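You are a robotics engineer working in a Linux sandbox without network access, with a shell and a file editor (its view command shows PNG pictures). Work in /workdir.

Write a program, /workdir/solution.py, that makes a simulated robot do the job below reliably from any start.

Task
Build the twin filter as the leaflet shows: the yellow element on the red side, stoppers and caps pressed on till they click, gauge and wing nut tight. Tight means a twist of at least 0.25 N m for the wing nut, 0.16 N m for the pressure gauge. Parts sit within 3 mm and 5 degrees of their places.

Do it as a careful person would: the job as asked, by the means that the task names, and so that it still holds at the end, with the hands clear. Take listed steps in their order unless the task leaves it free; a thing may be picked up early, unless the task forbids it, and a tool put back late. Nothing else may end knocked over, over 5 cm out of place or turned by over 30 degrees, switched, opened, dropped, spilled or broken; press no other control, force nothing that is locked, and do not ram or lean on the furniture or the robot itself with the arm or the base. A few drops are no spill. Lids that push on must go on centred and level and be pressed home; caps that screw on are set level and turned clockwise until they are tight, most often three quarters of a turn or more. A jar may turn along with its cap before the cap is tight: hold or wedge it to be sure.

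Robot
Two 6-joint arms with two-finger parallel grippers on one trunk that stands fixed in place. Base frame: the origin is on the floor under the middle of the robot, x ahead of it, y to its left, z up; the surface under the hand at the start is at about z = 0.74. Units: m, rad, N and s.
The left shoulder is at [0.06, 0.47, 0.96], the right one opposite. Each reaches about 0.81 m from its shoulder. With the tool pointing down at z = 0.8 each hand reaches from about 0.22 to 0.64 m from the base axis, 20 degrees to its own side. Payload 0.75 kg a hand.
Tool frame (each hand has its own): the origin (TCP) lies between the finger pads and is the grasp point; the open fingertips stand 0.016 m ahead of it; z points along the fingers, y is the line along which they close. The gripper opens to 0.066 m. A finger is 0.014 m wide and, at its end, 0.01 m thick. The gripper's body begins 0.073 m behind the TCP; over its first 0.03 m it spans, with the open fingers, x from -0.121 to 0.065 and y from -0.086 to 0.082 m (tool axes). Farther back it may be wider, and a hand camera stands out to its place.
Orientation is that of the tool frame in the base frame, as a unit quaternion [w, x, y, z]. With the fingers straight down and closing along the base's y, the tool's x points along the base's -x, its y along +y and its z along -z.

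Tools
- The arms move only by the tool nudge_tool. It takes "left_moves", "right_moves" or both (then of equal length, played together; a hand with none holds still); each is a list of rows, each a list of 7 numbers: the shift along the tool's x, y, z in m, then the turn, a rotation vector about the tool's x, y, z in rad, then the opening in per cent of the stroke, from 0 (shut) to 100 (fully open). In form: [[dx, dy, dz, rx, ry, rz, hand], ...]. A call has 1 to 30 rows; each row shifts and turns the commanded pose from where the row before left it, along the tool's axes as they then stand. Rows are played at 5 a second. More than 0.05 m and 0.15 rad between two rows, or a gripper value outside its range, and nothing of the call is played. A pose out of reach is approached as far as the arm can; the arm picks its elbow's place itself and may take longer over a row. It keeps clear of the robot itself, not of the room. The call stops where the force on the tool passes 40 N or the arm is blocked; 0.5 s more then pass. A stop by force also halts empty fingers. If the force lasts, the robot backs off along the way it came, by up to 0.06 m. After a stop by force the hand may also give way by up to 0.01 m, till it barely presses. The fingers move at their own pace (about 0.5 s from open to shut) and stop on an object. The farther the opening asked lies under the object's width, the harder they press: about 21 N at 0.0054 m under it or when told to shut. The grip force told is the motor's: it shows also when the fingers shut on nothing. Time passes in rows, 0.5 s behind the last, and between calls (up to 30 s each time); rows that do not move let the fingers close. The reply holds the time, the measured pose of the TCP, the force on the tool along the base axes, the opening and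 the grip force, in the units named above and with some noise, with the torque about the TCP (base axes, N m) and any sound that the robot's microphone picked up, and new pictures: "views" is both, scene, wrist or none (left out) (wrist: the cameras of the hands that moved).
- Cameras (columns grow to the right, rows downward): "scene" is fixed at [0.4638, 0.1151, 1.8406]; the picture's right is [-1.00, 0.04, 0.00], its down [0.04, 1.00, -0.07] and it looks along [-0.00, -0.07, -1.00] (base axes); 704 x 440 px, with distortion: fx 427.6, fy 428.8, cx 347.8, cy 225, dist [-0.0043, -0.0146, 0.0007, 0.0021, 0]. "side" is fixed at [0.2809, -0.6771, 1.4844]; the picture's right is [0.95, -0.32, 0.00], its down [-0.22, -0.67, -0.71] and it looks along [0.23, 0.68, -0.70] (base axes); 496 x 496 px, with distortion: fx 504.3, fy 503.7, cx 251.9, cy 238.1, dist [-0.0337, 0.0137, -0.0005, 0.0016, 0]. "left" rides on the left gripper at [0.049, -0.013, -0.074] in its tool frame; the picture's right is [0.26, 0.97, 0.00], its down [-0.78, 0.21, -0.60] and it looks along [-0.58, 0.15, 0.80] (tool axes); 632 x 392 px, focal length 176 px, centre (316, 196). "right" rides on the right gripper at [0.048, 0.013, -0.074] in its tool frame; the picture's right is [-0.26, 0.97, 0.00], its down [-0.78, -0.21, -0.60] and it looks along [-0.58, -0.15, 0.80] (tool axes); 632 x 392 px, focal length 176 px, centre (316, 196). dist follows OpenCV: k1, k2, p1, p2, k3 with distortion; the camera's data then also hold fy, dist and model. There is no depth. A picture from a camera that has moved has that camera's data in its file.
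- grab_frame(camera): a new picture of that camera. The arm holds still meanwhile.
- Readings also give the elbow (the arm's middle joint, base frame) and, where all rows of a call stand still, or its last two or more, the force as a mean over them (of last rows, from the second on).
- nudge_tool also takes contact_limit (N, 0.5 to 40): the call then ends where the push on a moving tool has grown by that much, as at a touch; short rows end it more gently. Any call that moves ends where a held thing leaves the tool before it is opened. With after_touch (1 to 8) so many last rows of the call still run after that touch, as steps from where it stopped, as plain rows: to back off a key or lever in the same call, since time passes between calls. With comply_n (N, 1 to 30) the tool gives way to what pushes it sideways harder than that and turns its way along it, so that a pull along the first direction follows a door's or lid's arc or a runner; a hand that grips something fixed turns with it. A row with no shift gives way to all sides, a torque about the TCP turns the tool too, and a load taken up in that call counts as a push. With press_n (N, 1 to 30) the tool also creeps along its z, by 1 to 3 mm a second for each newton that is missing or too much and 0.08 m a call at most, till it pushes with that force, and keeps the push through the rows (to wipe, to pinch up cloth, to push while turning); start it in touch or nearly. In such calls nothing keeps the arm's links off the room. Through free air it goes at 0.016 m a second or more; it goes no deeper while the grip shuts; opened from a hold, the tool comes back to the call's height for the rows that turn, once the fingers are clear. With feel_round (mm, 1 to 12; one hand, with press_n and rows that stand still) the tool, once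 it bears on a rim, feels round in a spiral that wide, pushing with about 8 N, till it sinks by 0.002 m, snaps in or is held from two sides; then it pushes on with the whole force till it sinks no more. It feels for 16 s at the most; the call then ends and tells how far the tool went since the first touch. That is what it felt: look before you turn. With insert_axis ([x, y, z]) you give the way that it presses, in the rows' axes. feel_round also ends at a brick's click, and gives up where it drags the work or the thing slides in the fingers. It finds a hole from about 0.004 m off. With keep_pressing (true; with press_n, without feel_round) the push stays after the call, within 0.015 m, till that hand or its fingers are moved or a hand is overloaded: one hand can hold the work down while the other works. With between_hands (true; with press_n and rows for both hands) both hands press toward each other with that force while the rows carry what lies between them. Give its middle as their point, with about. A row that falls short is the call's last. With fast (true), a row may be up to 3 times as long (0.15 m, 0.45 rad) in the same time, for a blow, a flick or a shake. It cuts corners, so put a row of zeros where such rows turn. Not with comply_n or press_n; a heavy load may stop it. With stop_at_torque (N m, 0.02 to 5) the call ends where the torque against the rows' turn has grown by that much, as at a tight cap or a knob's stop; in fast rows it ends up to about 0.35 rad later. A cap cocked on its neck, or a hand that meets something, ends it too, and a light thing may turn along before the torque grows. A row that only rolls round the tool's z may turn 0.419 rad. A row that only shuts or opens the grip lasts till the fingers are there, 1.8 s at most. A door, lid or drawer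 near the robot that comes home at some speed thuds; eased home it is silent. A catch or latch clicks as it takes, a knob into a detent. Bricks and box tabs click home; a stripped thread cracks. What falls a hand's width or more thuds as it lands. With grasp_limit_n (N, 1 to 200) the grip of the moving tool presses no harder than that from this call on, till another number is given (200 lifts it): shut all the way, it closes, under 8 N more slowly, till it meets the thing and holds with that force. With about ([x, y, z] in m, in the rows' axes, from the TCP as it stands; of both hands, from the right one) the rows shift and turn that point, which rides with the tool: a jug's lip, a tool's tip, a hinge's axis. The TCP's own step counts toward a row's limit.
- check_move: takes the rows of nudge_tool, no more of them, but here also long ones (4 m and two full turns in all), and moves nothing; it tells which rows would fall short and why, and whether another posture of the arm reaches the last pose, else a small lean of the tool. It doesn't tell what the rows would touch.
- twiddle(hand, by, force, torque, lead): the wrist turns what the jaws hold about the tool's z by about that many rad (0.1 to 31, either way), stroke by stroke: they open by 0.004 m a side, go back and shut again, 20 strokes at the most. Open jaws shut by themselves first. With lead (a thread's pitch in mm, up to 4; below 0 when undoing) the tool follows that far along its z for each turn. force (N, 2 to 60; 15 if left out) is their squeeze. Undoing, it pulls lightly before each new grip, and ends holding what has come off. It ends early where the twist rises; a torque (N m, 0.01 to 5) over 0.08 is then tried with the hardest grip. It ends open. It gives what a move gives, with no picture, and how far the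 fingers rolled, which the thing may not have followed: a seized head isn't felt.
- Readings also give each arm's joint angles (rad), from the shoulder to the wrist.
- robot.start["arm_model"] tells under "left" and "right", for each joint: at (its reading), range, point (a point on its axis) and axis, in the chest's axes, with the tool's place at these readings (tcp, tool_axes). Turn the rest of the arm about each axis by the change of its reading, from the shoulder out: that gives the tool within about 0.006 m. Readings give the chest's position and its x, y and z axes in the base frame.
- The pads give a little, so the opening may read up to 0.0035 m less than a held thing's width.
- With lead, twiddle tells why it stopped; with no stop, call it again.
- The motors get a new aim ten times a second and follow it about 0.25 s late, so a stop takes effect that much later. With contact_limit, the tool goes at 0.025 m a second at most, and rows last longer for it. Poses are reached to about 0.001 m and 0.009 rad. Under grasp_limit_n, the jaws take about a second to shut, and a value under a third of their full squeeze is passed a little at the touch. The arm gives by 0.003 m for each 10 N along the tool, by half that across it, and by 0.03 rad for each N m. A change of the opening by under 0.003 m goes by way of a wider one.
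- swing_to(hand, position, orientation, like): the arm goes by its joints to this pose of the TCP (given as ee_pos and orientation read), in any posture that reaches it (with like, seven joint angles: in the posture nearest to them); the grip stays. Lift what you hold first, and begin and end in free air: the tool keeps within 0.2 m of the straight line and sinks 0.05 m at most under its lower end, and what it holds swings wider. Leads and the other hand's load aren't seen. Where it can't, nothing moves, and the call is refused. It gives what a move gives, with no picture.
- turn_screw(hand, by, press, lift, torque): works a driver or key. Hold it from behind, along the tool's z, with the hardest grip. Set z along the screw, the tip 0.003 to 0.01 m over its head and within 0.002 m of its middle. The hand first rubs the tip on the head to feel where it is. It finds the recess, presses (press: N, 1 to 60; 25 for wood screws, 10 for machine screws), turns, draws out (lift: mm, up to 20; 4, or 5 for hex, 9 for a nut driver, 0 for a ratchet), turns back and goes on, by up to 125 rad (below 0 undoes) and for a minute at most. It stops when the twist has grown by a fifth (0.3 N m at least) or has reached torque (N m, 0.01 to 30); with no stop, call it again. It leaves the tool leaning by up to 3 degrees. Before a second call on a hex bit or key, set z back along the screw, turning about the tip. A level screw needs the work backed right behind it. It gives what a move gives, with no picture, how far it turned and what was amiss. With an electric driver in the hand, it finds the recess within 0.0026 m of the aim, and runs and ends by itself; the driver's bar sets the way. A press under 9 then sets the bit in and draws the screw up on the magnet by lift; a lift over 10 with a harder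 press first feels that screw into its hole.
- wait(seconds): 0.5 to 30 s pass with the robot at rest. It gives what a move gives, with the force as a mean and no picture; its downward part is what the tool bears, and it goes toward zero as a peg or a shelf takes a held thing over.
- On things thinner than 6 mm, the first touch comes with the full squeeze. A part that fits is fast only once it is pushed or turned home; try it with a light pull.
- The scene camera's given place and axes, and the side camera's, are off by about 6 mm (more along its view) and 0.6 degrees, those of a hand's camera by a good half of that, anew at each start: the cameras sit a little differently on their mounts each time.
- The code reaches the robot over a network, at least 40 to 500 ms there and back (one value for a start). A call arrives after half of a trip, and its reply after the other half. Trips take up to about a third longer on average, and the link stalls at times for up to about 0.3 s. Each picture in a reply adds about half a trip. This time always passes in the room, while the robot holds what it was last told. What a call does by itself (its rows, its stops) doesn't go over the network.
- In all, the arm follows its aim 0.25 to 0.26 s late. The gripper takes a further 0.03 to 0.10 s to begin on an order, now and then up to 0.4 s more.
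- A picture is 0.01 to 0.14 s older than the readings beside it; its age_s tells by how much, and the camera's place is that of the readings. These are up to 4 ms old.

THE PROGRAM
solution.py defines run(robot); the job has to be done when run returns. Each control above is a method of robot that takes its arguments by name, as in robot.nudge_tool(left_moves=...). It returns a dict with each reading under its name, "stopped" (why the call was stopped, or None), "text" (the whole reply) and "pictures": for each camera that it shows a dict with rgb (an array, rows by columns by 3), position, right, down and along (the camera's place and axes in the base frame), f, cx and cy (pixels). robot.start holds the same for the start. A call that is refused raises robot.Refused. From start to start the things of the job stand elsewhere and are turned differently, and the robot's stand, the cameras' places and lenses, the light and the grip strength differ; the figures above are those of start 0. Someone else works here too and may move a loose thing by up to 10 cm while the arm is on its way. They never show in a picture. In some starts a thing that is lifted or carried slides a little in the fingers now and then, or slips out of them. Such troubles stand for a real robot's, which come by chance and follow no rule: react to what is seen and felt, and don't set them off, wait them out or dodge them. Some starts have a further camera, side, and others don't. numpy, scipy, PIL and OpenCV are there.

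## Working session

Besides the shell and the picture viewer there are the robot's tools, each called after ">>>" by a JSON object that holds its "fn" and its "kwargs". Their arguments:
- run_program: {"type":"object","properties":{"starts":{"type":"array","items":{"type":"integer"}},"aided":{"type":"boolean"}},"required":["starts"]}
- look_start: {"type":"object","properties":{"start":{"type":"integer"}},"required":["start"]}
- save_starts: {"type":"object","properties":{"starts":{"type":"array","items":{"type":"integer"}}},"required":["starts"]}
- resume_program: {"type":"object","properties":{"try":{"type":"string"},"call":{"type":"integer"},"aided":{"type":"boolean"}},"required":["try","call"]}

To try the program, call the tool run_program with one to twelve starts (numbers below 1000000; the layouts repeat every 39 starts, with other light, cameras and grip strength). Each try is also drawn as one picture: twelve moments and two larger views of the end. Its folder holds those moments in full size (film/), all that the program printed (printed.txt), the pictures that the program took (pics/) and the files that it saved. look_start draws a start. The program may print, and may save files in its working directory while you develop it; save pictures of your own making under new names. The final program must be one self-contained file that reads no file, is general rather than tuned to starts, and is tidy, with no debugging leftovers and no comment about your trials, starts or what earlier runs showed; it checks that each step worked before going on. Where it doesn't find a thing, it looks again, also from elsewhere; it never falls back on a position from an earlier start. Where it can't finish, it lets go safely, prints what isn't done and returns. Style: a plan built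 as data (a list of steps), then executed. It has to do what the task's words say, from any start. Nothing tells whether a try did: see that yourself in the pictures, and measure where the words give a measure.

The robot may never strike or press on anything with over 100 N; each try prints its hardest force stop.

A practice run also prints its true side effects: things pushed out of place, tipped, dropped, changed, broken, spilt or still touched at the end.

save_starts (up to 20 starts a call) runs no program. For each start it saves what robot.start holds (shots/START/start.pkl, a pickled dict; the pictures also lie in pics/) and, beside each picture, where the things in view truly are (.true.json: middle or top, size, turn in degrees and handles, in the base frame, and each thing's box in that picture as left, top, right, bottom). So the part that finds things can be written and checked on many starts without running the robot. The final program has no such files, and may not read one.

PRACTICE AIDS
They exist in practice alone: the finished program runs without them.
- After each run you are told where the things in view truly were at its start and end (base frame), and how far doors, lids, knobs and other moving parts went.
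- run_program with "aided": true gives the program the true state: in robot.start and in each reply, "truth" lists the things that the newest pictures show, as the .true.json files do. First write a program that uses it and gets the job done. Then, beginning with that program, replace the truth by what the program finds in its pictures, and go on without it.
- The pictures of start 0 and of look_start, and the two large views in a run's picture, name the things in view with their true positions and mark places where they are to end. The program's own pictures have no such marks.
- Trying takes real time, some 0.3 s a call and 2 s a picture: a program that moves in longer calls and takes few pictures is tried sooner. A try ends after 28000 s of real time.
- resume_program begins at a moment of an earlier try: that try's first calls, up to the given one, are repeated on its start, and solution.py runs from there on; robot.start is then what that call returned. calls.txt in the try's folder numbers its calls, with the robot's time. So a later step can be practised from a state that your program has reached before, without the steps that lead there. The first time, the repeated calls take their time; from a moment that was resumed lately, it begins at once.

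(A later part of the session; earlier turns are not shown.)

```bash
cd /workdir; cat src/c_arm.py
```

```text
from b_shapes import *  #dev


# ---------------------------------------------------------------- the arms

SHOULDER = np.array([0.06, 0.47, 0.0])
UPPER_ARM = np.array([0.0596, 0.0, 0.3])
FOREARM = 0.3
HAND = 0.1997
STROKE = 0.066
JOINT_LOW = np.array([-2.9, -1.7, 0.42, -2.9, 0.1, -2.97])
JOINT_HIGH = np.array([2.9, 1.17, 2.95, 2.9, 2.14, 2.97])
STIFFNESS = np.array([43.0, 265.0, 227.0, 10.0, 37.0, 10.4])
LINK_WEIGHTS = (7.8, 10.9, 11.3)
ROW_SHIFT, ROW_TURN, MOST_ROWS = 0.045, 0.14, 30
STRAIN = 26.0


class Trouble(Exception):
    """A step did not go as planned; it may be tried again."""


class Lost(Trouble):
    """Things may no longer be where they were thought to be."""


def turns(axis, angles):
    """A stack of rotations about one of the coordinate axes."""
    cos, sin = np.cos(angles), np.sin(angles)
    a, b = (axis + 1) % 3, (axis + 2) % 3
    stack = np.zeros(np.shape(angles) + (3, 3))
    stack[..., axis, axis] = 1
    stack[..., a, a], stack[..., a, b], stack[..., b, a], stack[..., b, b] = cos, -sin, sin, cos
    return stack


def frames(origins, axes):
    origins = np.asarray(origins, float)
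    stack = np.zeros(np.broadcast_shapes(origins.shape[:-1], axes.shape[:-2]) + (4, 4))
    stack[..., :3, :3], stack[..., :3, 3], stack[..., 3, 3] = axes, origins, 1
    return stack


def pointing(azimuth, lean):
    """Tool axes for fingers that point down, leaning towards the azimuth, and close level."""
    return turns(2, azimuth) @ np.diag([-1.0, 1.0, -1.0]) @ turns(1, -np.asarray(lean, float))


class Linkage:
    """The geometry of one arm. Joint vectors and poses may come in stacks."""

    def __init__(self, root):
        self.root, self.shoulder = root, root[:3, 3]

    def links(self, joints):
        """Elbow, wrist, tool pose and the six joint axes."""
        link, axes = self.root[:3, :3], []
        for index, axis in enumerate((2, 1, 1, 2, 1, 2)):
            link = link @ turns(axis, joints[..., index])
            axes.append(link[..., axis])
            if index == 1:
                elbow = self.shoulder + link @ UPPER_ARM
        wrist = elbow + FOREARM * axes[3]
        return elbow, wrist, frames(wrist + HAND * axes[5], link), np.stack(axes, -2)

    def forward(self, joints):
        return self.links(joints)[2]

    def inverse(self, poses):
        """Joint angles for tool poses, elbow up; a wrist out of reach gives a straight elbow."""
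        poses = inverse(self.root) @ poses
        x, y, z = np.moveaxis(poses[..., :3, 3] - HAND * poses[..., :3, 2], -1, 0)
        upper, kink = norm(UPPER_ARM), math.atan2(UPPER_ARM[0], UPPER_ARM[2])
        bend = np.arccos(((x * x + y * y + z * z - upper ** 2 - FOREARM ** 2) / (2 * upper * FOREARM)).clip(-1, 1))
        waist = np.arctan2(y, x)
        lift = np.arctan2(np.hypot(x, y), z) - np.arctan2(FOREARM * np.sin(bend), upper + FOREARM * np.cos(bend))
        rest = np.swapaxes(turns(2, waist) @ turns(1, lift + bend), -1, -2) @ poses[..., :3, :3]
        return np.stack([waist, lift - kink, bend + kink, np.arctan2(rest[..., 1, 2], rest[..., 0, 2]),
                         np.arccos(rest[..., 2, 2].clip(-1, 1)), np.arctan2(rest[..., 2, 1], -rest[..., 2, 0])], -1)

    def jacobian(self, joints):
        """The tool's twist for each joint's turn, one joint a column."""
        elbow, wrist, tool, axes = self.links(joints)
        pivots = np.array([self.shoulder, self.shoulder, elbow, wrist, wrist, wrist])
        return np.c_[np.cross(axes, tool[:3, 3] - pivots), axes].T

    def burden(self, joints):
        """The torque of the arm's own weight on each joint."""
        elbow, wrist, tool, axes = self.links(joints)
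        pivots = np.array([self.shoulder, self.shoulder, elbow, wrist, wrist, wrist])
        centres = (0.24 * self.shoulder + 0.76 * elbow, (elbow + wrist) / 2, apply(tool, (-0.01, 0, -0.11)))
        torque = np.zeros(6)
        for centre, weight, carriers in zip(centres, LINK_WEIGHTS, (2, 3, 6)):
            torque[:carriers] -= weight * np.cross(axes, centre - pivots)[:carriers, 2]
        return torque


class Play:
    """Learns how far each joint's command has to lead the joint, for sag and for friction.

    The lead is: drift + sag * load + sense * (friction + growth * |load|). A Kalman filter keeps
    these terms, and with them the error of the commanded pose, which the robot does not tell.
    """

    def __init__(self):
        drift, sag = [0, 0, 5e-3, 0, 0, 0], [0, -0.5, -0.5, -0.1, -0.1, 0]
        friction, growth = [3.5e-3, 12e-3, 4e-3, 3.5e-3, 4.5e-3, 3.5e-3], [0, 0.25, 0.3, 0.1, 0.1, 0]
        self.terms = np.r_[drift, sag, friction, growth]
        doubt = np.r_[[0.002] * 3, [0.01] * 3, [3e-3] * 6, [0.2] * 6, 1e-3, 4e-3, 3e-3, [1.5e-3] * 3, [0.1] * 6]
        self.cov = np.diag(doubt ** 2)

    @staticmethod
    def basis(load, sense):
        return np.hstack([np.eye(6), np.diag(load), np.diag(sense), np.diag(sense * np.abs(load))])

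    def lead(self, load, sense):
        return self.basis(load, sense) @ self.terms

    def forget_command(self):
        self.cov[:6], self.cov[:, :6] = 0, 0
        self.cov[:6, :6] = spread(5, 1)

    def sure(self):
        return np.trace(self.cov[:3, :3]) < (6 * MM) ** 2

    def learn(self, lead, load, sense, travel, jacobian):
        """Takes in the lead seen after a free move; gives the twist by which the command is off."""
        self.cov[6:12, 6:12] += np.eye(6) * 3e-3 ** 2 * min(1.0, 0.02 + norm(travel))
        basis = self.basis(load, sense)
        rows = np.hstack([-np.linalg.inv(jacobian), basis])
        scatter = np.where(np.abs(travel) > 2e-3, 2e-3, 6e-3)
        gain = self.cov @ rows.T @ np.linalg.inv(rows @ self.cov @ rows.T + np.diag(scatter ** 2))
        change = gain @ (lead - basis @ self.terms)
        self.cov -= gain @ rows @ self.cov
        self.terms += change[6:]
        return change[:6]


class Arm:
    """Moves one arm along joint paths. Joints and poses are the true ones: readings plus offsets."""

    def __init__(self, robot, side):
        self.robot, self.side = robot, side
        sign = 1 if side == "left" else -1
        self.linkage = self.nominal = Linkage(frame(np.round(robot.start["chest position"], 2) + SHOULDER * (1, sign, 1)))
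        self.signs = np.array([-sign, 1, 1, -sign, 1, -sign])
        right, down = np.array([0.256 * sign, 0.9667, 0]), np.array([-0.7757, 0.2056 * sign, -0.5966])
        axes = Rotation.from_matrix(np.array([right, down, np.cross(right, down)]).T).as_matrix()
        self.mount = frame((0.0486, -0.013 * sign, -0.074), axes)
        self.offsets, self.sense, self.play = np.zeros(6), np.zeros(6), Play()
        self.jaws, self.heard = STROKE, []
        self.part = self.held = self.grasp = None
        self.take(robot.start)
        self.command = self.nominal.forward(self.read)

    def take(self, reply):
        self.reply = reply
        self.read = np.array(reply[self.side + "_joint angles"])[[0, 1, 3, 4, 5, 6]] * self.signs
        self.opening, self.twist = reply[self.side + "_opening"], reply[self.side + "_ft_torque"][2]
        self.strained = norm(reply[self.side + "_contact_force"]) > STRAIN
        self.heard += [line for line in reply["text"].lower().splitlines() if line.startswith("heard")]

    @property
    def joints(self):
        return self.read + self.offsets

    @property
    def pose(self):
        return self.linkage.forward(self.joints)

    def solve(self, poses):
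        return self.linkage.inverse(poses)

    def room(self, joints):
        """How far the joints are from the nearest end of their ranges; below 0 out of reach."""
        read = joints - self.offsets
        return np.minimum(np.minimum(read - JOINT_LOW, JOINT_HIGH - read).min(-1), joints[..., 2] - JOINT_LOW[2])

    def aim(self, joints, sense):
        """The joint command under which the arm comes to rest at these joints."""
        return joints - self.offsets + self.play.lead(self.linkage.burden(joints) / STIFFNESS, sense)

    def held_back(self):
        """Whether the tool stands much farther behind its command than the joints' play explains."""
        lag = offset(self.nominal.forward(self.aim(self.joints, self.sense)), self.command)
        return norm(lag[:3]) > 0.03 or norm(lag[3:]) > 4 * DEG

    def send(self, aims, views="none", **options):
        """Plays joint commands as rows of tool moves; a stop ends them with Trouble."""
        goals = list(self.nominal.forward(np.array(aims)))
        while goals:
            batch = [self.command]
            while goals and len(batch) <= MOST_ROWS:
                twist = offset(batch[-1], goals[0])
                count = math.ceil(max(norm(twist[:3]) / ROW_SHIFT, norm(twist[3:]) / ROW_TURN))
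                batch.append(nudged(batch[-1], twist / count) if count > 1 else goals.pop(0))
            steps = [inverse(start) @ end for start, end in zip(batch, batch[1:])]
            rows = [np.r_[step[:3, 3], rotvec(step[:3, :3]), 100 * self.jaws / STROKE].tolist() for step in steps]
            try:
                self.take(self.robot.nudge_tool(**{self.side + "_moves": rows}, views=views, **options))
            except self.robot.Refused as refusal:
                raise Trouble(f"the {self.side} arm refused a move: {refusal}") from refusal
            self.command = batch[-1]
            if "out of reach" in self.reply["text"] and not self.reply["stopped"]:
                self.command = self.nominal.forward(self.aim(self.joints, self.sense))
                self.play.forget_command()
            if self.reply["stopped"]:
                self.command, self.sense = self.nominal.forward(self.read), np.zeros(6)
                self.play.forget_command()
                raise Lost(f"the {self.side} arm was stopped: {self.reply['stopped']}")

    def follow(self, path, wrench=None, free=True, **options):
        """Goes through the joint waypoints, taking up each joint's play before it turns back.

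        A wrench (force and torque about the TCP) is what the tool is to exert meanwhile.
        """
        start = here = self.joints
        aims = []
        for index, goal in enumerate(path):
            moved = np.abs(goal - here) > 1e-3
            sense = np.where(moved, np.sign(goal - here), self.sense)
            if index == 0 and norm(sense - self.sense) > 0 and len(path) > 1:
                aims.append(self.aim(here, sense))
            self.sense, here = sense, np.where(moved, goal, here)
            aims.append(self.aim(goal, sense))
            if wrench is not None:
                aims[-1] += self.linkage.jacobian(goal).T @ wrench / STIFFNESS
        self.send(aims + aims[-1:] * 2, **options)
        if free and wrench is None and not (self.held_back() and self.play.sure()):
            aimed, reach = self.nominal.inverse(self.command), self.command[:3, 3] - self.nominal.shoulder
            twist = self.play.learn(aimed - self.read, self.linkage.burden(self.joints) / STIFFNESS, self.sense,
                                    self.joints - start, lever(-reach) @ self.nominal.jacobian(aimed))
            self.command = nudged(self.command, lever(reach) @ twist)

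    def line(self, goal, pitch=0.01, start=None):
        """Joint waypoints for a straight move of the tool."""
        start = self.pose if start is None else start
        twist = offset(start, goal)
        count = math.ceil(max(norm(twist[:3]), 0.15 * norm(twist[3:]), 1e-6) / pitch)
        return self.solve(np.array([nudged(start, twist * (index + 1) / count) for index in range(count)]))

    def glide(self, goal, pitch=0.01, **options):
        path = self.line(goal, pitch)
        if self.room(path).min() < -0.06:
            raise Trouble(f"the {self.side} arm cannot reach that far")
        self.follow(path, **options)

    def lift(self, rise):
        """Goes straight up, as far as the arm can; a shoulder that sticks is asked again."""
        goal = shifted(self.pose, UP * rise)
        for _ in range(3):
            path = self.line(goal)
            path = path[np.cumprod(self.room(path) > min(-0.03, self.room(self.joints))).astype(bool)]
            if len(path):
                self.follow(path)
            if self.pose[2, 3] > goal[2, 3] - 8 * MM:
                return

    def settle(self, goal, within=0.8 * MM, point=(0, 0, 0), tries=6):
        """Corrects the pose till that point of the tool is where it should be; gives the miss."""
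        for attempt in range(tries + 1):
            miss = norm(apply(goal, point) - apply(self.pose, point))
            if attempt == tries or (miss < within and norm(offset(self.pose, goal)[3:]) < 0.6 * DEG):
                return miss
            self.glide(goal)

    def relax(self, wrench):
        """Takes the strain off the joints where they stand, but for that wrench."""
        self.sense = np.zeros(6)
        self.follow([self.joints], wrench=wrench)

    def stay(self, rows=1, **options):
        self.send([self.nominal.inverse(self.command)] * rows, **options)

    def grip(self, width, **options):
        """Opens or shuts the jaws where the arm stands and waits till they are there."""
        self.jaws = min(max(width, 0.0), STROKE)
        self.stay(3, **options)
```

```bash
cd /workdir; cat src/i_cell.py
```

```text
from h_grasps import *  #dev


# ---------------------------------------------------------------- the work place

PARKED = np.array([0.6, -0.6, 1.9, 0, 1.75, 0])
CLUTTER = Shape(slabs=[(box(150, 900, -900, 900), 700, 935)], pitch=300)
LOOSE_THINGS = Shape(slabs=[(box(150, 900, -900, 900), 700, 865)], pitch=300)


def upright(pose):
    return frame((*pose[:2, 3], TABLE), rot_z(heading(pose[:3, 0])))


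def turned_cov(pose, cov):
    """A twist covariance given along the pose's axes, along the base axes."""
    axes = np.kron(np.eye(2), pose[:3, :3])
    return axes @ cov @ axes.T


class Cell:
    """What the robot knows of its work place, and the moves and looks that keep it up to date."""

    def __init__(self, robot):
        self.robot = robot
        self.arms = [Arm(robot, side) for side in SIDES]
        self.rng = np.random.default_rng(0)
        self.base = self.calibration = self.scene = self.earlier = None
        self.fixtures, self.parts, self.table = [], [], np.zeros(SPOTS.shape[:2], bool)
        self.handled, self.misses = set(), []

    def other(self, arm):
        return self.arms[1 - self.arms.index(arm)]

    def bodies(self, skip=()):
        parts = [part for part in self.parts if part not in skip and all(part is not arm.part for arm in self.arms)]
        return [(BASE, self.base)] + self.fixtures + [(part.kind.shape, part.pose) for part in parts]

    def space(self, arm, skip=(), extra=(), alone=False):
        """The arm's free space without some parts or with extra bodies; alone, with the other arm parked."""
        other = self.other(arm)
        joints = self.parked(other) if alone else other.joints
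        return Space(arm, other.linkage.links(joints[None]), self.bodies(skip) + list(extra))

    def move_base(self, pose):
        self.base = upright(pose)
        for part in self.parts:
            if part.step:
                part.pose = self.base @ part.on_base

    def see_base(self, arm, picture):
        """Fits the base in a picture of this hand, if it is in view, and takes that as its place; gives its pose.

        A faint fit counts if a wide search finds no clear one.
        """
        doubt, views = self.calibration.doubt(arm), self.views([picture], BASE, self.base)
        if len(visible_edges(views[0], BASE, self.base)[0]) < 25:
            return self.base
        fit = locate(views, BASE, self.base, doubt + spread((2, 2, 0.3), (0.1, 0.1, 0.8)), tries=600)
        self.robot.say('  base %.2f %d' % (fit.score, fit.count), tw(offset(self.base, fit.pose)))  #dev
        if fit.score < 0.42:
            wide = locate(views, BASE, self.base, doubt + spread((10, 10, 0.5), (0.2, 0.2, 6)), tries=5000)
            self.robot.say('  wide base %.2f %d' % (wide.score, wide.count), tw(offset(self.base, wide.pose)))  #dev
            fit = max(fit, wide, key=Fit.merit) if wide.score > 0.42 else fit
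        if fit.score < 0.35:
            raise Lost("the base is not where it was")
        self.move_base(fit.pose)
        return fit.pose

    def floor(self, points):
        """The height of the table, board or base under each point."""
        return floor_under([(BASE, self.base)] + self.fixtures[1:], points * (1, 1, 0) + UP * TABLE)

    def inland(self):
        """For each spot, how far it lies from the table's edge."""
        return cv2.distanceTransform(np.pad(self.table.astype(np.uint8), 1), cv2.DIST_L2, 5)[1:-1, 1:-1] * VOXEL

    def grounded(self, part):
        """The part's pose, raised in the likeliest way where it lies in what it stands on."""
        points = apply(part.pose, part.kind.shape.points)
        depth = self.floor(points).min() - points[:, 2].min()
        return nudged(part.pose, part.cov[2] / part.cov[2, 2] * np.clip(depth, 0, 5 * MM))

    def go(self, arm, joints, close=Space.FAR):
        """Takes the arm to these joints by a free route, and on from wherever it falls short."""
        space, load = self.space(arm), load_balls(arm.part.kind, arm.held) if arm.part else None
        space.close = close
        for allowed in (15, 15, 20, 25):
            arm.follow(space.route(joints, max(arm.opening, arm.jaws), load))
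            miss = offset(arm.pose, arm.linkage.forward(joints))
            if norm(miss[:3]) < allowed * MM and norm(miss[3:]) < 5 * DEG and arm.play.sure():
                return
            self.robot.say('  SHORT', tw(miss), arm.play.sure())  #dev
        raise Trouble(f"the {arm.side} arm does not get where it is sent")

    def parked(self, arm):
        return PARKED * (-arm.signs[0], 1, 1, 1, 1, 1)

    def park(self, arm):
        if np.abs(arm.joints - self.parked(arm)).max() > 0.1:
            self.go(arm, self.parked(arm))

    def look(self, arm):
        """A picture from the hand's camera, placed by the calibration."""
        arm.stay(views="wrist")
        picture = Picture(arm.reply["pictures"][arm.side])
        picture.pose = arm.pose @ arm.mount
        picture.screens = [(finger_shape(round(arm.opening * 500)), arm.pose)]
        return picture

    def look_down(self):
        """A picture from the scene camera, placed by the survey once that is done."""
        picture = Picture(self.robot.grab_frame(camera="scene")["pictures"]["scene"])
        picture.pose = picture.pose if self.scene is None else self.scene
        return picture

    def views(self, pictures, shape, pose):
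        """The pictures, screened by what is known to be in the way of this body."""
        held = [(arm.part.kind.shape, arm.pose @ arm.held) for arm in self.arms if arm.part]
        return [picture.among(self.bodies() + held, shape, pose) for picture in pictures]

    def calibrate(self, arm, count=8):
        """Shows the base to the hand's camera in the postures that teach the most."""
        calibration, rng, base = self.calibration, np.random.default_rng(0), self.base
        origins = np.c_[base[:2, 3] + rng.uniform(-0.3, 0.3, (1500, 2)), rng.uniform(0.97, 1.06, 1500)]
        azimuths, rolls = rng.uniform(-math.pi, math.pi, (2, 1500))
        stands = arm.solve(frames(origins, pointing(azimuths, rng.uniform(0, 55 * DEG, 1500)) @ turns(2, rolls)))
        stands = stands[(arm.room(stands) > 0.1) & (np.abs(stands[:, 3]) < 1.3)]
        stands = stands[self.space(arm).clearance(stands, STROKE) > 0.02]
        marks = apply(base, np.array([(x, y, 25) for x in (-100, 0, 100) for y in (-50, 50)]) * MM)
        stands = [joints for joints in stands if self.sees(arm, joints, marks).sum() >= len(marks) - 1]
        taken = 0
        for attempt in range(min(2 * count, len(stands))):
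            merits = [calibration.gain(arm, joints) - 0.6 * np.abs(joints - arm.joints).max() for joints in stands]
            self.go(arm, stands.pop(int(np.argmax(merits))))
            picture = self.look(arm)
            cov = 1.5 * calibration.doubt(arm) + spread(2, 0.4)
            fit = locate([picture], BASE, calibration.base, cov, tries=4000 if taken < 3 else 800)
            fit = refine([picture], BASE, fit.pose, fit.pose, spread(20, 5), (0.9, 0.6))
            self.robot.say(arm.side, 'cal score %.2f %d' % (fit.score, fit.count), tw(offset(calibration.base, fit.pose)))  #dev
            if fit.score > 0.42:
                calibration.add(arm, fit)
                taken += 1
            if taken == count:
                return
        raise Trouble(f"the {arm.side} hand's camera does not see the base well enough")

    @staticmethod
    def sees(arm, joints, points):
        """Which of the points the hand's camera would see past its open fingers."""
        local = apply(inverse(arm.linkage.forward(joints)), points)
        seen = apply(inverse(arm.mount), local)
        inside = (np.abs(seen[:, :2]) < (1.5, 0.95) * seen[:, 2:]).all(1) & (seen[:, 2] > 0.05)
        return inside & ~finger_shape(33).hides(local, arm.mount[:3, 3])

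    def overview(self, count=3):
        """Pictures of the whole table from both hands, each time from other places."""
        rng, pictures = self.rng, []
        spots = np.mgrid[0.2:0.76:0.05, -0.65:0.66:0.05, TABLE:TABLE + 1].reshape(3, -1).T
        spots = spots[BASE.distance(apply(inverse(self.base), spots)) > 0.01]
        known = np.full(len(spots), 0.1)
        for arm in self.arms:
            origins = rng.uniform((0.25, -0.1, 0.9), (0.62, 0.6, 1.02), (1200, 3)) * (1, -arm.signs[0], 1)
            azimuths, rolls = rng.uniform(-math.pi, math.pi, (2, 1200))
            stands = arm.solve(frames(origins, pointing(azimuths, rng.uniform(0, 55 * DEG, 1200)) @ turns(2, rolls)))
            stands = stands[(arm.room(stands) > 0.1) & (np.abs(stands[:, 3]) < 1.3)]
            space = self.space(arm, extra=[(LOOSE_THINGS, np.eye(4))])
            stands = stands[space.clearance(stands, STROKE) > 0.025]
            cameras = arm.linkage.forward(stands) @ arm.mount
            rays = spots - cameras[:, None, :3, 3]
            depths = (rays * cameras[:, None, :3, 2]).sum(2).clip(0.05)
            details = (0.25 / depths) ** 2 * (rays[..., 2] / np.linalg.norm(rays, axis=2)) ** 2
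            details = details.clip(0, 1.5) * [self.sees(arm, joints, spots) for joints in stands]
            for _ in range(count):
                merits = np.log(known + details).mean(1) - 0.015 * np.abs(stands - arm.joints).max(1)
                best = int(np.argmax(merits))
                known, details[best] = known + details[best], 0
                arm.jaws = STROKE
                arm.follow(space.route(stands[best], STROKE))
                pictures.append(self.look(arm))
            arm.follow(space.route(self.parked(arm), STROKE))
        return pictures

    def loose(self):
        return [part for part in self.parts if part.step is None]

    def adopt(self, part, step):
        """Counts a part that has dropped into the step's place as laid there; tells whether it has."""
        on_seat = inverse(self.base @ step.seat) @ levelled(part.kind, part.pose)
        if part.kind is step.kind and norm(on_seat[:3, 3]) < 3 * MM and tilt(on_seat) < 5 * DEG:
            part.step, part.on_base, part.done = step, step.seat @ frame(axes=rot_z(heading(on_seat[:3, 0]))), True
        return part.done

    def missing(self):
        return [kind for kind in KINDS if self.lacks(kind)]

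    def lacks(self, kind):
        return sum(part.kind.name == kind.name for part in self.parts) < kind.count

    def gone(self, pictures, part):
        """Whether the pictures show the part's place well, and the part is not there."""
        shape = part.kind.shape
        fit = refine(self.views(pictures, shape, part.pose), shape, part.pose, part.pose, spread(2.5, (1, 1, 1.5)))
        self.robot.gone(part, fit)  #dev
        return fit.score < 0.33 - part.faintness and fit.count > 0.3 * len(shape.points)

    def check(self, picture, parts):
        """Raises Lost where the picture shows that one of these parts has left its place."""
        for part in parts:
            if not part.doubted and self.gone([picture], part):
                part.doubted = True
                raise Lost(f"the {part.kind.name} seems to have moved")

    def search(self, pictures, least, on_base=False, glare=False):
        """Adds the missing parts that the pictures show with at least that merit, beside or on the base.

        Only a part that has been in a hand can have fallen on the base; the ports there look like caps.
        With glare, pale paint counts too, but only on the mat.
        """
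        kinds = [kind for kind in self.missing() if kind in self.handled or not on_base]
        if not kinds:
            return
        base, low = (BASE, self.base), SPOTS + UP * 4 * MM
        covers = [body for body in self.bodies() if body[0] not in BOARDS + (BASE,) * on_base]
        allowed = gap_to([base], low) < 0.02 if on_base else gap_to([base, self.fixtures[0]], low) > 5 * MM
        if glare:
            allowed &= gap_to([base] + self.fixtures, low) > 0.015
        for step in PLAN:
            if step.kind.shape is CAP_SHAPE:
                allowed &= np.linalg.norm((SPOTS - (self.base @ step.seat)[:3, 3])[..., :2], axis=2) > 0.022
        found, table = find_parts(pictures, kinds, [base] + self.fixtures[1:], covers, allowed, glare)
        self.table |= table
        self.admit(found, least)

    def search_changes(self, pictures, least):
        """Adds the missing parts that lie where the last picture, from the scene camera, differs from the earlier one."""
        patches = changed_patches(self.earlier, pictures[-1], self.table) if self.earlier else []
        found = [entry for kind in self.missing() for pixels in patches
                 for entry in fit_in_patch(kind, pictures, self.bodies(), pixels)]
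        self.admit([(merit, part) for merit, part in found if part.kind in self.handled
                    or self.floor(part.middle[None])[0] < TABLE + BLOCK_TOP - MM], least)

    def admit(self, found, least):
        """Takes in the best of the found parts that are missing and could lie as they were found."""
        found = [(merit - 0.12 * min(2, self.misses_at(part)), part) for merit, part in found]
        for merit, part in sorted(found, key=lambda entry: -entry[0]):
            part.pose = self.grounded(part)
            points = apply(part.pose, part.kind.shape.points)
            off_table = np.linalg.norm((SPOTS[self.table] - part.middle)[:, :2], axis=1).min(initial=1) > 0.03
            free = not (off_table or (points[:, 2] < self.floor(points) - 3 * MM).mean() > 0.2
                        or sunk_in(part, BASE, self.base) or any(overlap(part, known) for known in self.parts))
            self.robot.found(merit, part, merit > least and free and self.lacks(part.kind), least)  #dev
            if merit > least and free and self.lacks(part.kind):
                self.parts.append(part)

    def misses_at(self, part):
        return sum(miss.kind is part.kind and norm(miss.middle - part.middle) < 0.012 for miss in self.misses)

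    def give_up(self, part):
        """Forgets a part that was not to be had as it was thought to lie, so that it is looked for anew."""
        self.parts.remove(part)
        self.misses.append(part)

    def sort_out(self, pictures):
        """Keeps the parts that the pictures still show in their places and looks for the others."""
        gone = [part for part in self.parts if self.gone(pictures, part)]
        self.parts = [part for part in self.parts if part not in gone]
        self.search(pictures, 0.9)
        self.search_changes(pictures, 0.8)
        self.search(pictures, 0.7)
        for part in gone:
            if part.step and self.lacks(part.kind):
                self.parts.append(part)
        self.search(pictures, 0.8, on_base=True)
        self.search(pictures, 0.78, glare=True)
        self.search(pictures, 0.58)
        self.earlier = self.earlier or pictures[-1]
        self.misses = [miss for miss in self.misses if not self.lacks(miss.kind)]

    def glance(self):
        """Checks from above that all parts are in their places and keeps that picture, to tell changes by."""
        picture = self.look_down()
        self.check(picture, self.parts)
        self.earlier = picture

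    def take_stock(self):
        """Finds the base and all parts anew, looking again from elsewhere if any are missing; both arms end parked."""
        picture = self.look_down()
        fit = locate(self.views([picture], BASE, self.base), BASE, self.base, spread((5, 5, 1), (0.1, 0.1, 3)))
        self.robot.say('  scene base %.2f' % fit.score, tw(offset(self.base, fit.pose)))  #dev
        if fit.score < 0.42:
            x, y = self.base[:2, 3]
            fit = max(fit, scan(picture, BASE, (x - 0.13, x + 0.13, y - 0.13, y + 0.13)), key=Fit.merit)
        self.move_base(fit.pose)
        for _ in range(2):
            self.robot.tag('overview')  #dev
            pictures = self.overview()
            self.robot.tag('scene2')  #dev
            self.sort_out(pictures + [self.look_down()])
            self.robot.stock()  #dev
            if not self.missing():
                return

    def survey(self):
        """Finds the base and the fixtures from above and calibrates both arms on the base."""
        for arm in self.arms:
            arm.follow(Space.between(arm.joints, self.parked(arm), 0.04))
        picture = self.look_down()
        seen = scan(picture, BASE, (0.24, 0.66, -0.36, 0.36)).pose
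        facing = (-120 * DEG, -60 * DEG)
        fixtures = [(shape, scan(picture, shape, area, facing, 4).pose) for shape, area in (
            (LEAFLET, (0.54, 0.88, -0.3, 0.3)), (BOARDS[0], (0.24, 0.56, 0.08, 0.48)), (BOARDS[1], (0.24, 0.56, -0.48, -0.08)))]
        self.base = upright(seen)
        self.fixtures = [(LEAFLET, upright(fixtures[0][1])), (CLUTTER, np.eye(4))]
        self.calibration = Calibration(self.arms, self.base)
        for arm in self.arms:
            self.calibrate(arm)
            self.park(arm)
        self.base = self.calibration.base
        self.scene = self.base @ inverse(seen) @ picture.pose
        self.fixtures = [(shape, upright(self.base @ inverse(seen) @ pose)) for shape, pose in fixtures]
```

```bash
cd /workdir; cat src/k_planning.py src/l_job.py
```

```text
from j_handling import *  #dev


# ---------------------------------------------------------------- choosing the next move

DETOUR, DEAD_END = 5.0, 40.0


@dataclass
class Move:
    """Take a part with one arm, by the grasps wanted; then fit it or, given a place, set it down there.

    Given a tool pose behind the part instead, push it along.
    """
    cost: float
    arm: Arm = None
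    part: Part = None
    wanted: np.ndarray = None
    place: np.ndarray = None
    behind: np.ndarray = None


def cheapest(moves):
    return min([Move(np.inf), *moves], key=lambda move: move.cost)


class Planner:
    """Finds the next move towards a step: fit the part, or first shift it or what is in its way."""

    def __init__(self, cell):
        self.cell = cell

    def picks(self, arm, kind, pose, skip=()):
        """What each grip and lean costs on a part that rests at this pose; one that another lies on has none."""
        space = self.cell.space(arm, skip, [(kind.shape, pose)], alone=True)
        others = [(part.kind.shape, part.pose) for part in self.cell.loose() if part not in skip]
        pinned = gap_to(others, apply(pose, kind.shape.points) + UP * 6 * MM).min() < -3 * MM
        return rate_picks(space, kind, levelled(kind, pose)).min(-1) + (np.inf if pinned else 0.0)

    def fittings(self, arm, step, skip):
        """What each grip and lean costs when the part is fitted."""
        space = self.cell.space(arm, skip, alone=True)
        return np.array([rate_fittings(space, step, self.cell.base, tools[:, 0], grip.width * MM)[1].min(-1)
                         for grip, tools in zip(step.kind.grips, grasp_table(step.kind))])

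    def free_places(self, part, slant, arms, shunned=None, skip=()):
        """Poses at which the part could rest on the table, each with a cost for lack of room.

        Roomy ones that are near to all these arms tend to come first.
        """
        cell, shape, bodies = self.cell, part.kind.shape, self.cell.bodies([part, *skip])
        inland = cell.inland()
        room = np.minimum(inland, gap_to(bodies, SPOTS + UP * 4 * MM))
        far = np.max([np.linalg.norm(SPOTS - arm.linkage.shoulder, axis=2) for arm in arms], 0)
        ranks = (far - 0.6).clip(0) / 0.04 + 3 * np.exp(-room / 0.05) + cell.rng.uniform(0, 1.5, room.shape)
        usable = (room > 0.02) & (np.abs(SPOTS[..., :2] - (0.42, 0)) < (0.22, 0.56)).all(2)
        if shunned is not None:
            usable &= np.linalg.norm(SPOTS[..., :2] - shunned[:2], axis=2) > 0.17
        spots = SPOTS[usable][np.argsort(ranks[usable])]
        while len(spots):
            spot, spots = spots[0], spots[np.linalg.norm(spots - spots[0], axis=1) > 0.012]
            place = shifted(resting(part.kind, slant * DEG, cell.rng.uniform(0, 2 * math.pi)), spot)
            points = apply(place, shape.points[::5])
            gap = min(gap_to(bodies, points).min(), value_at(inland, points).min() - 5 * MM)
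            if gap > 7 * MM:
                yield place, 3 * math.exp(-gap / 0.04) + 4 * math.exp(-gap / 0.008)

    def relay(self, step, part, tries, shunned=None, skip=(), suits=None):
        """Setting the part down, as upright as can be, at a place that suits and from where it is easier to fit."""
        arms, kind, skip = self.cell.arms, part.kind, [part, *skip]
        picks = [self.picks(arm, kind, part.pose, skip) for arm in arms]
        if not np.isfinite(picks).any():
            return Move(np.inf)
        fittings, best = [self.fittings(arm, step, skip) for arm in arms], Move(np.inf)
        nearer = arms[np.min(picks, (1, 2)).argmin()]
        as_it_lies = tilt(levelled(kind, part.pose)) / DEG
        for slant in [rest for rest in kind.rests if rest == 0 or 30 < rest < as_it_lies + 35] + [as_it_lies] * (as_it_lies > 10):
            pairs = zip(*(self.free_places(part, slant, near, shunned, skip) for near in (arms, [nearer])))
            for index, (place, crowding) in enumerate(chain.from_iterable(pairs)):
                if index == tries or (index >= 16 and best.cost < DEAD_END):
                    break
                there = [self.picks(arm, kind, place, skip) for arm in arms]
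                later = crowding + min(np.add(there, fittings).min(), DEAD_END)
                move = cheapest(Move((pick + wanted).min() + later, arm, part, wanted, place)
                                for arm, pick, wanted in zip(arms, picks, there))
                if move.cost < best.cost and (suits is None or suits(place)):
                    best = move
            if np.isfinite(best.cost):
                break
        return best

    def aside(self, part, point, others=(), is_clear=None):
        """Shifting a part away from the point, to where is_clear holds once the others are gone too."""
        def suits(place):
            home, part.pose = part.pose, place
            clear = is_clear is None or is_clear(others)
            part.pose = home
            return clear

        return self.relay(next(step for step in reversed(PLAN) if step.kind is part.kind), part, 40, point, suits=suits)

    def make_room(self, point, own, is_clear):
        """Shifting one of the fewest parts near the point, own aside, without which is_clear holds."""
        near = [part for part in self.cell.loose() if part is not own and part.kind in KINDS]
        near.sort(key=lambda part: norm(part.middle - point))
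        for size in (1, 2, 3):
            for group in filter(is_clear, combinations(near[:9 - size], size)):
                for part in group:
                    move = self.aside(part, point, [other for other in group if other is not part], is_clear)
                    if np.isfinite(move.cost):
                        return move
        return Move(np.inf)

    def next_move(self, step):
        arms, seat = self.cell.arms, (self.cell.base @ step.seat)[:3, 3]
        parts = [part for part in self.cell.loose() if part.kind.name == step.kind.name]
        parts = [part for part in parts if norm((part.middle - seat)[:2]) < 0.045] or parts
        if not parts:
            return self.uncovering(step.kind)
        if parts[0].kind is EDGEWISE_YOKE:
            picks = {arm: self.picks(arm, EDGEWISE_YOKE, parts[0].pose, parts) for arm in arms}
            best = cheapest(Move(costs.min(), arm, parts[0], np.zeros_like(costs)) for arm, costs in picks.items())
            return self.or_else(best if np.isfinite(best.cost) else self.freeing(parts[0]), parts)
        moves = [Move(0.0, arm, part, self.fittings(arm, step, [part])) for part in parts for arm in arms]
        if not any(np.isfinite(move.wanted).any() for move in moves):
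            move = self.make_room(seat, None, lambda skip: np.isfinite([self.fittings(arm, step, skip) for arm in arms]).any())
            return self.or_else(move, [min(self.cell.loose(), key=lambda part: norm(part.middle - seat))])
        for move in moves:
            move.cost = (self.picks(move.arm, step.kind, move.part.pose, [move.part]) + move.wanted).min()
        best = cheapest(moves)
        if best.cost > min(move.wanted.min() for move in moves) + DETOUR + 3:
            detour = cheapest(self.relay(step, part, 20 if np.isfinite(best.cost) else 80) for part in parts)
            best = detour if detour.cost + DETOUR < best.cost else best
        for part in parts:
            if best.cost > DEAD_END:
                clearing = self.opening_relay(step, part) if self.within_reach(part) else self.freeing(part)
                best = clearing if np.isfinite(clearing.cost) else best
        return self.or_else(best, parts)

    def or_else(self, move, parts):
        """The move if there is one; else these parts are looked for anew and, if found the same, one is pushed."""
        if np.isfinite(move.cost):
            return move
        unsure = [part for part in parts if not self.cell.misses_at(part)]
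        for part in unsure:
            self.cell.give_up(part)
        if not unsure:
            move = cheapest(self.raking(arm, part) for part in parts for arm in self.cell.arms)
        if not np.isfinite(move.cost):
            raise Lost(f"no hand can get at the {parts[0].kind.name}")
        return move

    def raking(self, arm, part):
        """Pushing a part towards where there is more room, and where this arm reaches well."""
        cell, points, best = self.cell, apply(part.pose, part.kind.shape.points), Move(np.inf)
        others, inland, low = cell.bodies([part]), cell.inland(), points[:, 2].min()
        with_it, without = cell.space(arm, alone=True), cell.space(arm, [part], alone=True)
        axes = pointing(AZIMUTHS, np.radians([0, 20, 40, 60])[:, None])
        for way in turns(2, AZIMUTHS)[:, :, 0]:
            path = points + np.linspace(0.2, 0.8, 4)[:, None, None] * RAKE * way
            gaps = gap_to(others, path + UP * 3 * MM).min(1)
            if gaps.min() < min(0, gap_to(others, points).min()) - MM or value_at(inland, path[-1]).min() < 0.02:
                continue
            tip = part.middle + way * (((points - part.middle) @ way).min() - 13 * MM)
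            tip[2] = low + np.clip(0.3 * (part.top - low), 2 * MM, 10 * MM)
            tools = frames(tip - axes @ FINGERTIP, axes)
            costs = rate_stands(with_it, tools, 0.0, (5 * MM, 0.02, part.top - tip[2] + 0.015))
            for share in (0.3, 0.65, 1):
                costs += rate_stands(without, frame(share * RAKE * way) @ tools, 0.0, (5 * MM,)) / 3
            ahead = gap_to(others, path[-1] * (1, 1, 0) + UP * (TABLE + 5 * MM)).min()
            cost = costs.min() + 4 * math.exp(-ahead / 0.03) + 40 * abs(norm(path[-1].mean(0) - arm.linkage.shoulder) - 0.47)
            best = cheapest([best, Move(cost, arm, part, behind=tools[np.unravel_index(costs.argmin(), costs.shape)])])
        return best

    def within_reach(self, part, skip=()):
        return any(np.isfinite(self.picks(arm, part.kind, part.pose, (part, *skip))).any() for arm in self.cell.arms)

    def freeing(self, part):
        """Shifting what keeps both hands from a part."""
        return self.make_room(part.middle, part, lambda skip: self.within_reach(part, skip))

    def opening_relay(self, step, part):
        """Shifting what is in the way of the relay that would be best on a clear table."""
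        ideal, arms = self.relay(step, part, 40, skip=self.cell.loose()), self.cell.arms

        def is_clear(skip):
            there = {arm: self.picks(arm, part.kind, ideal.place, (part, *skip)) for arm in arms}
            return (np.isfinite(there[ideal.arm] + self.picks(ideal.arm, part.kind, part.pose, (part, *skip))).any()
                    and any(np.isfinite(there[arm] + self.fittings(arm, step, (part, *skip))).any() for arm in arms))

        return self.make_room(ideal.place[:3, 3], part, is_clear) if ideal.cost < DEAD_END else Move(np.inf)

    def uncovering(self, kind):
        """Shifting the yoke where it lies aslant, as a part that is not in sight may be under it."""
        for part in self.cell.loose():
            if part.kind is YOKE and tilt(levelled(YOKE, part.pose)) > 3 * DEG:
                return self.or_else(self.aside(part, part.middle), [part])
        raise Lost(f"no {kind.name} is in sight")
from k_planning import *  #dev


# ---------------------------------------------------------------- the job

MOST_MOVES, MOST_TURNS = 14, 9


class Job:
    """Works through the plan; after any trouble it clears the hands, looks again and plans anew."""

    def __init__(self, robot):
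        self.cell = Cell(robot)
        self.hands = {arm: Hand(self.cell, arm) for arm in self.cell.arms}
        self.planner = Planner(self.cell)

    def part_of(self, step):
        return next((part for part in self.cell.parts if part.step is step), None)

    def left_to_do(self):
        return [step for step in PLAN if not (self.part_of(step) and self.part_of(step).done)]

    def take_again(self, part, hand):
        """Takes hold of a part on the base, with this hand unless the other does better; gives hand, grip and seat."""
        biting = part.twist > 0.6 * part.step.twist
        for _ in range(3):
            options = [(cost + 3 * (each is not hand) - 10 * (biting and grip.firm and run > 40 * DEG), each, grip, tool)
                       for each in self.hands.values() for cost, grip, tool, run in each.regrasps(part)]
            cost, chosen, grip, tool = min(options, key=lambda option: option[0])
            self.cell.robot.say('  next', chosen.arm.side, grip.width, 'cost %.1f lean %.0f' % (cost, 180 - tilt(tool) / DEG))  #dev
            if not np.isfinite(cost):
                break
            if hand and hand is not chosen:
                hand.withdraw(part)
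                self.cell.park(hand.arm)
            hand, seat = chosen, chosen.regrasp(part, grip, tool)
            if seat is not None:
                return hand, grip, seat
        raise Trouble(f"no hand can take hold of the {part.kind.name}")

    def screw(self, part, hand=None):
        """Turns a part that sits on its thread, stroke by stroke, till fresh grips find it tight at once."""
        step, home = part.step, self.cell.base @ part.step.seat
        turned, turned_low, stops, height = 0.0, 0.0, 0, math.inf
        while stops < (2 if height < 1.5 * MM else 3):
            if turned > MOST_TURNS * 2 * math.pi:
                part.step = None if height > 2 * MM else step
                raise Lost(f"the {part.kind.name} does not get tight")
            hand, grip, seat = self.take_again(part, hand)
            height = hand.height(seat)
            reserve = (1.6 if turned_low < 3 * math.pi else 1.2) if grip.firm else (1.2 if stops else 0.8)
            angle, hard = hand.stroke(step, seat, home, reserve * step.twist)
            hand.leave_on(step, seat, height)
            turned, turned_low = turned + max(angle, 30 * DEG), turned_low + angle * (height < MM)
            stops = hard * (stops + 1 if angle < 70 * DEG else 1)
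        part.done = height < 3.5 * MM
        hand.withdraw(part)

    def press(self, part, step, hand, seat):
        """Presses the held part till it clicks and lets go; it is done unless it is heard to come off again."""
        hand.press(seat)
        part.done = True
        hand.leave_on(step, seat)
        hand.withdraw(part)
        part.done = hand.clicked()

    def fit(self, hand, step):
        """Puts the held part on the base in the way that the step asks for."""
        part = hand.arm.part
        seat = hand.insert(step)
        if step.way == "screw":
            part.step, part.on_base = step, shifted(step.seat, UP * step.rest * MM)
            hand.stroke(step, seat, seat, 1.2 * step.twist)
            hand.leave_on(step, seat, step.rest * MM)
            self.screw(part, hand)
        elif step.way == "press":
            self.press(part, step, hand, seat)
        else:
            part.done = True
            hand.leave_on(step, seat)
            hand.withdraw(part)
            hand.inspect(part)

    def finish(self, part):
        """Goes on with a part that sits on its place but is not yet tight or home."""
        if part.step.way == "screw":
            return self.screw(part)
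        hand, _, seat = self.take_again(part, None)
        hand.arm.heard.clear()
        self.press(part, part.step, hand, seat)

    def work_on(self, step):
        """Makes one move towards the step."""
        if self.part_of(step):
            return self.finish(self.part_of(step))
        move = self.planner.next_move(step)
        self.cell.robot.move(step, move)  #dev
        hand, part = self.hands[move.arm], move.part
        if move.behind is not None:
            hand.rake(part, move.behind)
            raise Lost(f"the {part.kind.name} had to be pushed into the open")
        grip, tool, held, over = hand.approach(part, move.wanted)
        if part.kind is EDGEWISE_YOKE:
            hand.topple(part, tool)
            raise Lost("the yoke had to be pushed over")
        if step.way == "lay" and self.cell.adopt(part, step):
            return
        hand.pick(part, grip, tool, held, over)
        if move.place is None:
            self.fit(hand, step)
        else:
            hand.put_down(move.place)

    def empty(self, hand):
        """Frees the hand of its part: on its seat, on the open table, or as one that has been lost."""
        arm, part = hand.arm, hand.arm.part
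        arm.stay(2)
        if part.step:
            hand.let_go()
        elif not hand.holds():
            hand.let_go()
            step = self.left_to_do()[0]
            seat = self.cell.base @ shifted(step.seat, UP * step.rest * MM)
            if norm((part.pose - seat)[:2, 3]) < 0.015:
                part.pose = frame(seat[:3, 3], rot_z(heading(part.pose[:3, 0])))
            else:
                self.cell.parts.remove(part)
        else:
            arm.lift(0.04)
            for slant in part.kind.rests:
                places = [entry for entry, _ in zip(self.planner.free_places(part, slant, [arm]), range(40))]
                costs = [hand.placings(place)[1].min() + crowding for place, crowding in places]
                if np.isfinite(costs).any():
                    return hand.put_down(places[np.argmin(costs)][0], watch=False)
            raise Trouble(f"there is no place for the {part.kind.name}")

    def stand_back(self):
        """Empties both hands and parks the arms, with some tries."""
        for hand in self.hands.values():
            for attempt in range(4):
                try:
                    if hand.arm.part:
                        self.empty(hand)
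                    if attempt or self.cell.space(hand.arm).clearance(hand.arm.joints[None], hand.arm.opening) < 0.01:
                        hand.arm.lift(0.04)
                    self.cell.park(hand.arm)
                    break
                except Trouble as trouble:
                    print(f"Standing back: {trouble}.")
                    self.cell.robot.say('TROUBLE back', trouble)  #dev

    def run(self):
        cell, moves, lost = self.cell, dict.fromkeys(PLAN, 0), True
        cell.survey()
        cell.robot.surveyed()  #dev
        while self.left_to_do() and moves[self.left_to_do()[0]] < MOST_MOVES:
            moves[self.left_to_do()[0]] += 1
            try:
                if lost:
                    cell.take_stock()
                else:
                    cell.glance()
                lost, step = False, self.left_to_do()[0]
                self.work_on(step)
                cell.misses.clear()
                cell.robot.done(step)  #dev
            except Trouble as trouble:
                print(f"Trying again: {trouble}.")
                cell.robot.say('TROUBLE', trouble)  #dev
                lost = lost or isinstance(trouble, Lost)
            self.stand_back()


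def run(robot):
    job = Job(robot)
    job.cell.robot.job(job)  #dev
    try:
        job.run()
    except Trouble as trouble:
        print(f"Giving up: {trouble}.")
        job.stand_back()
    for step in job.left_to_do():
        print(f"Not done: {step.name}.")
    if not job.left_to_do():
        print("The twin filter is built.")
```

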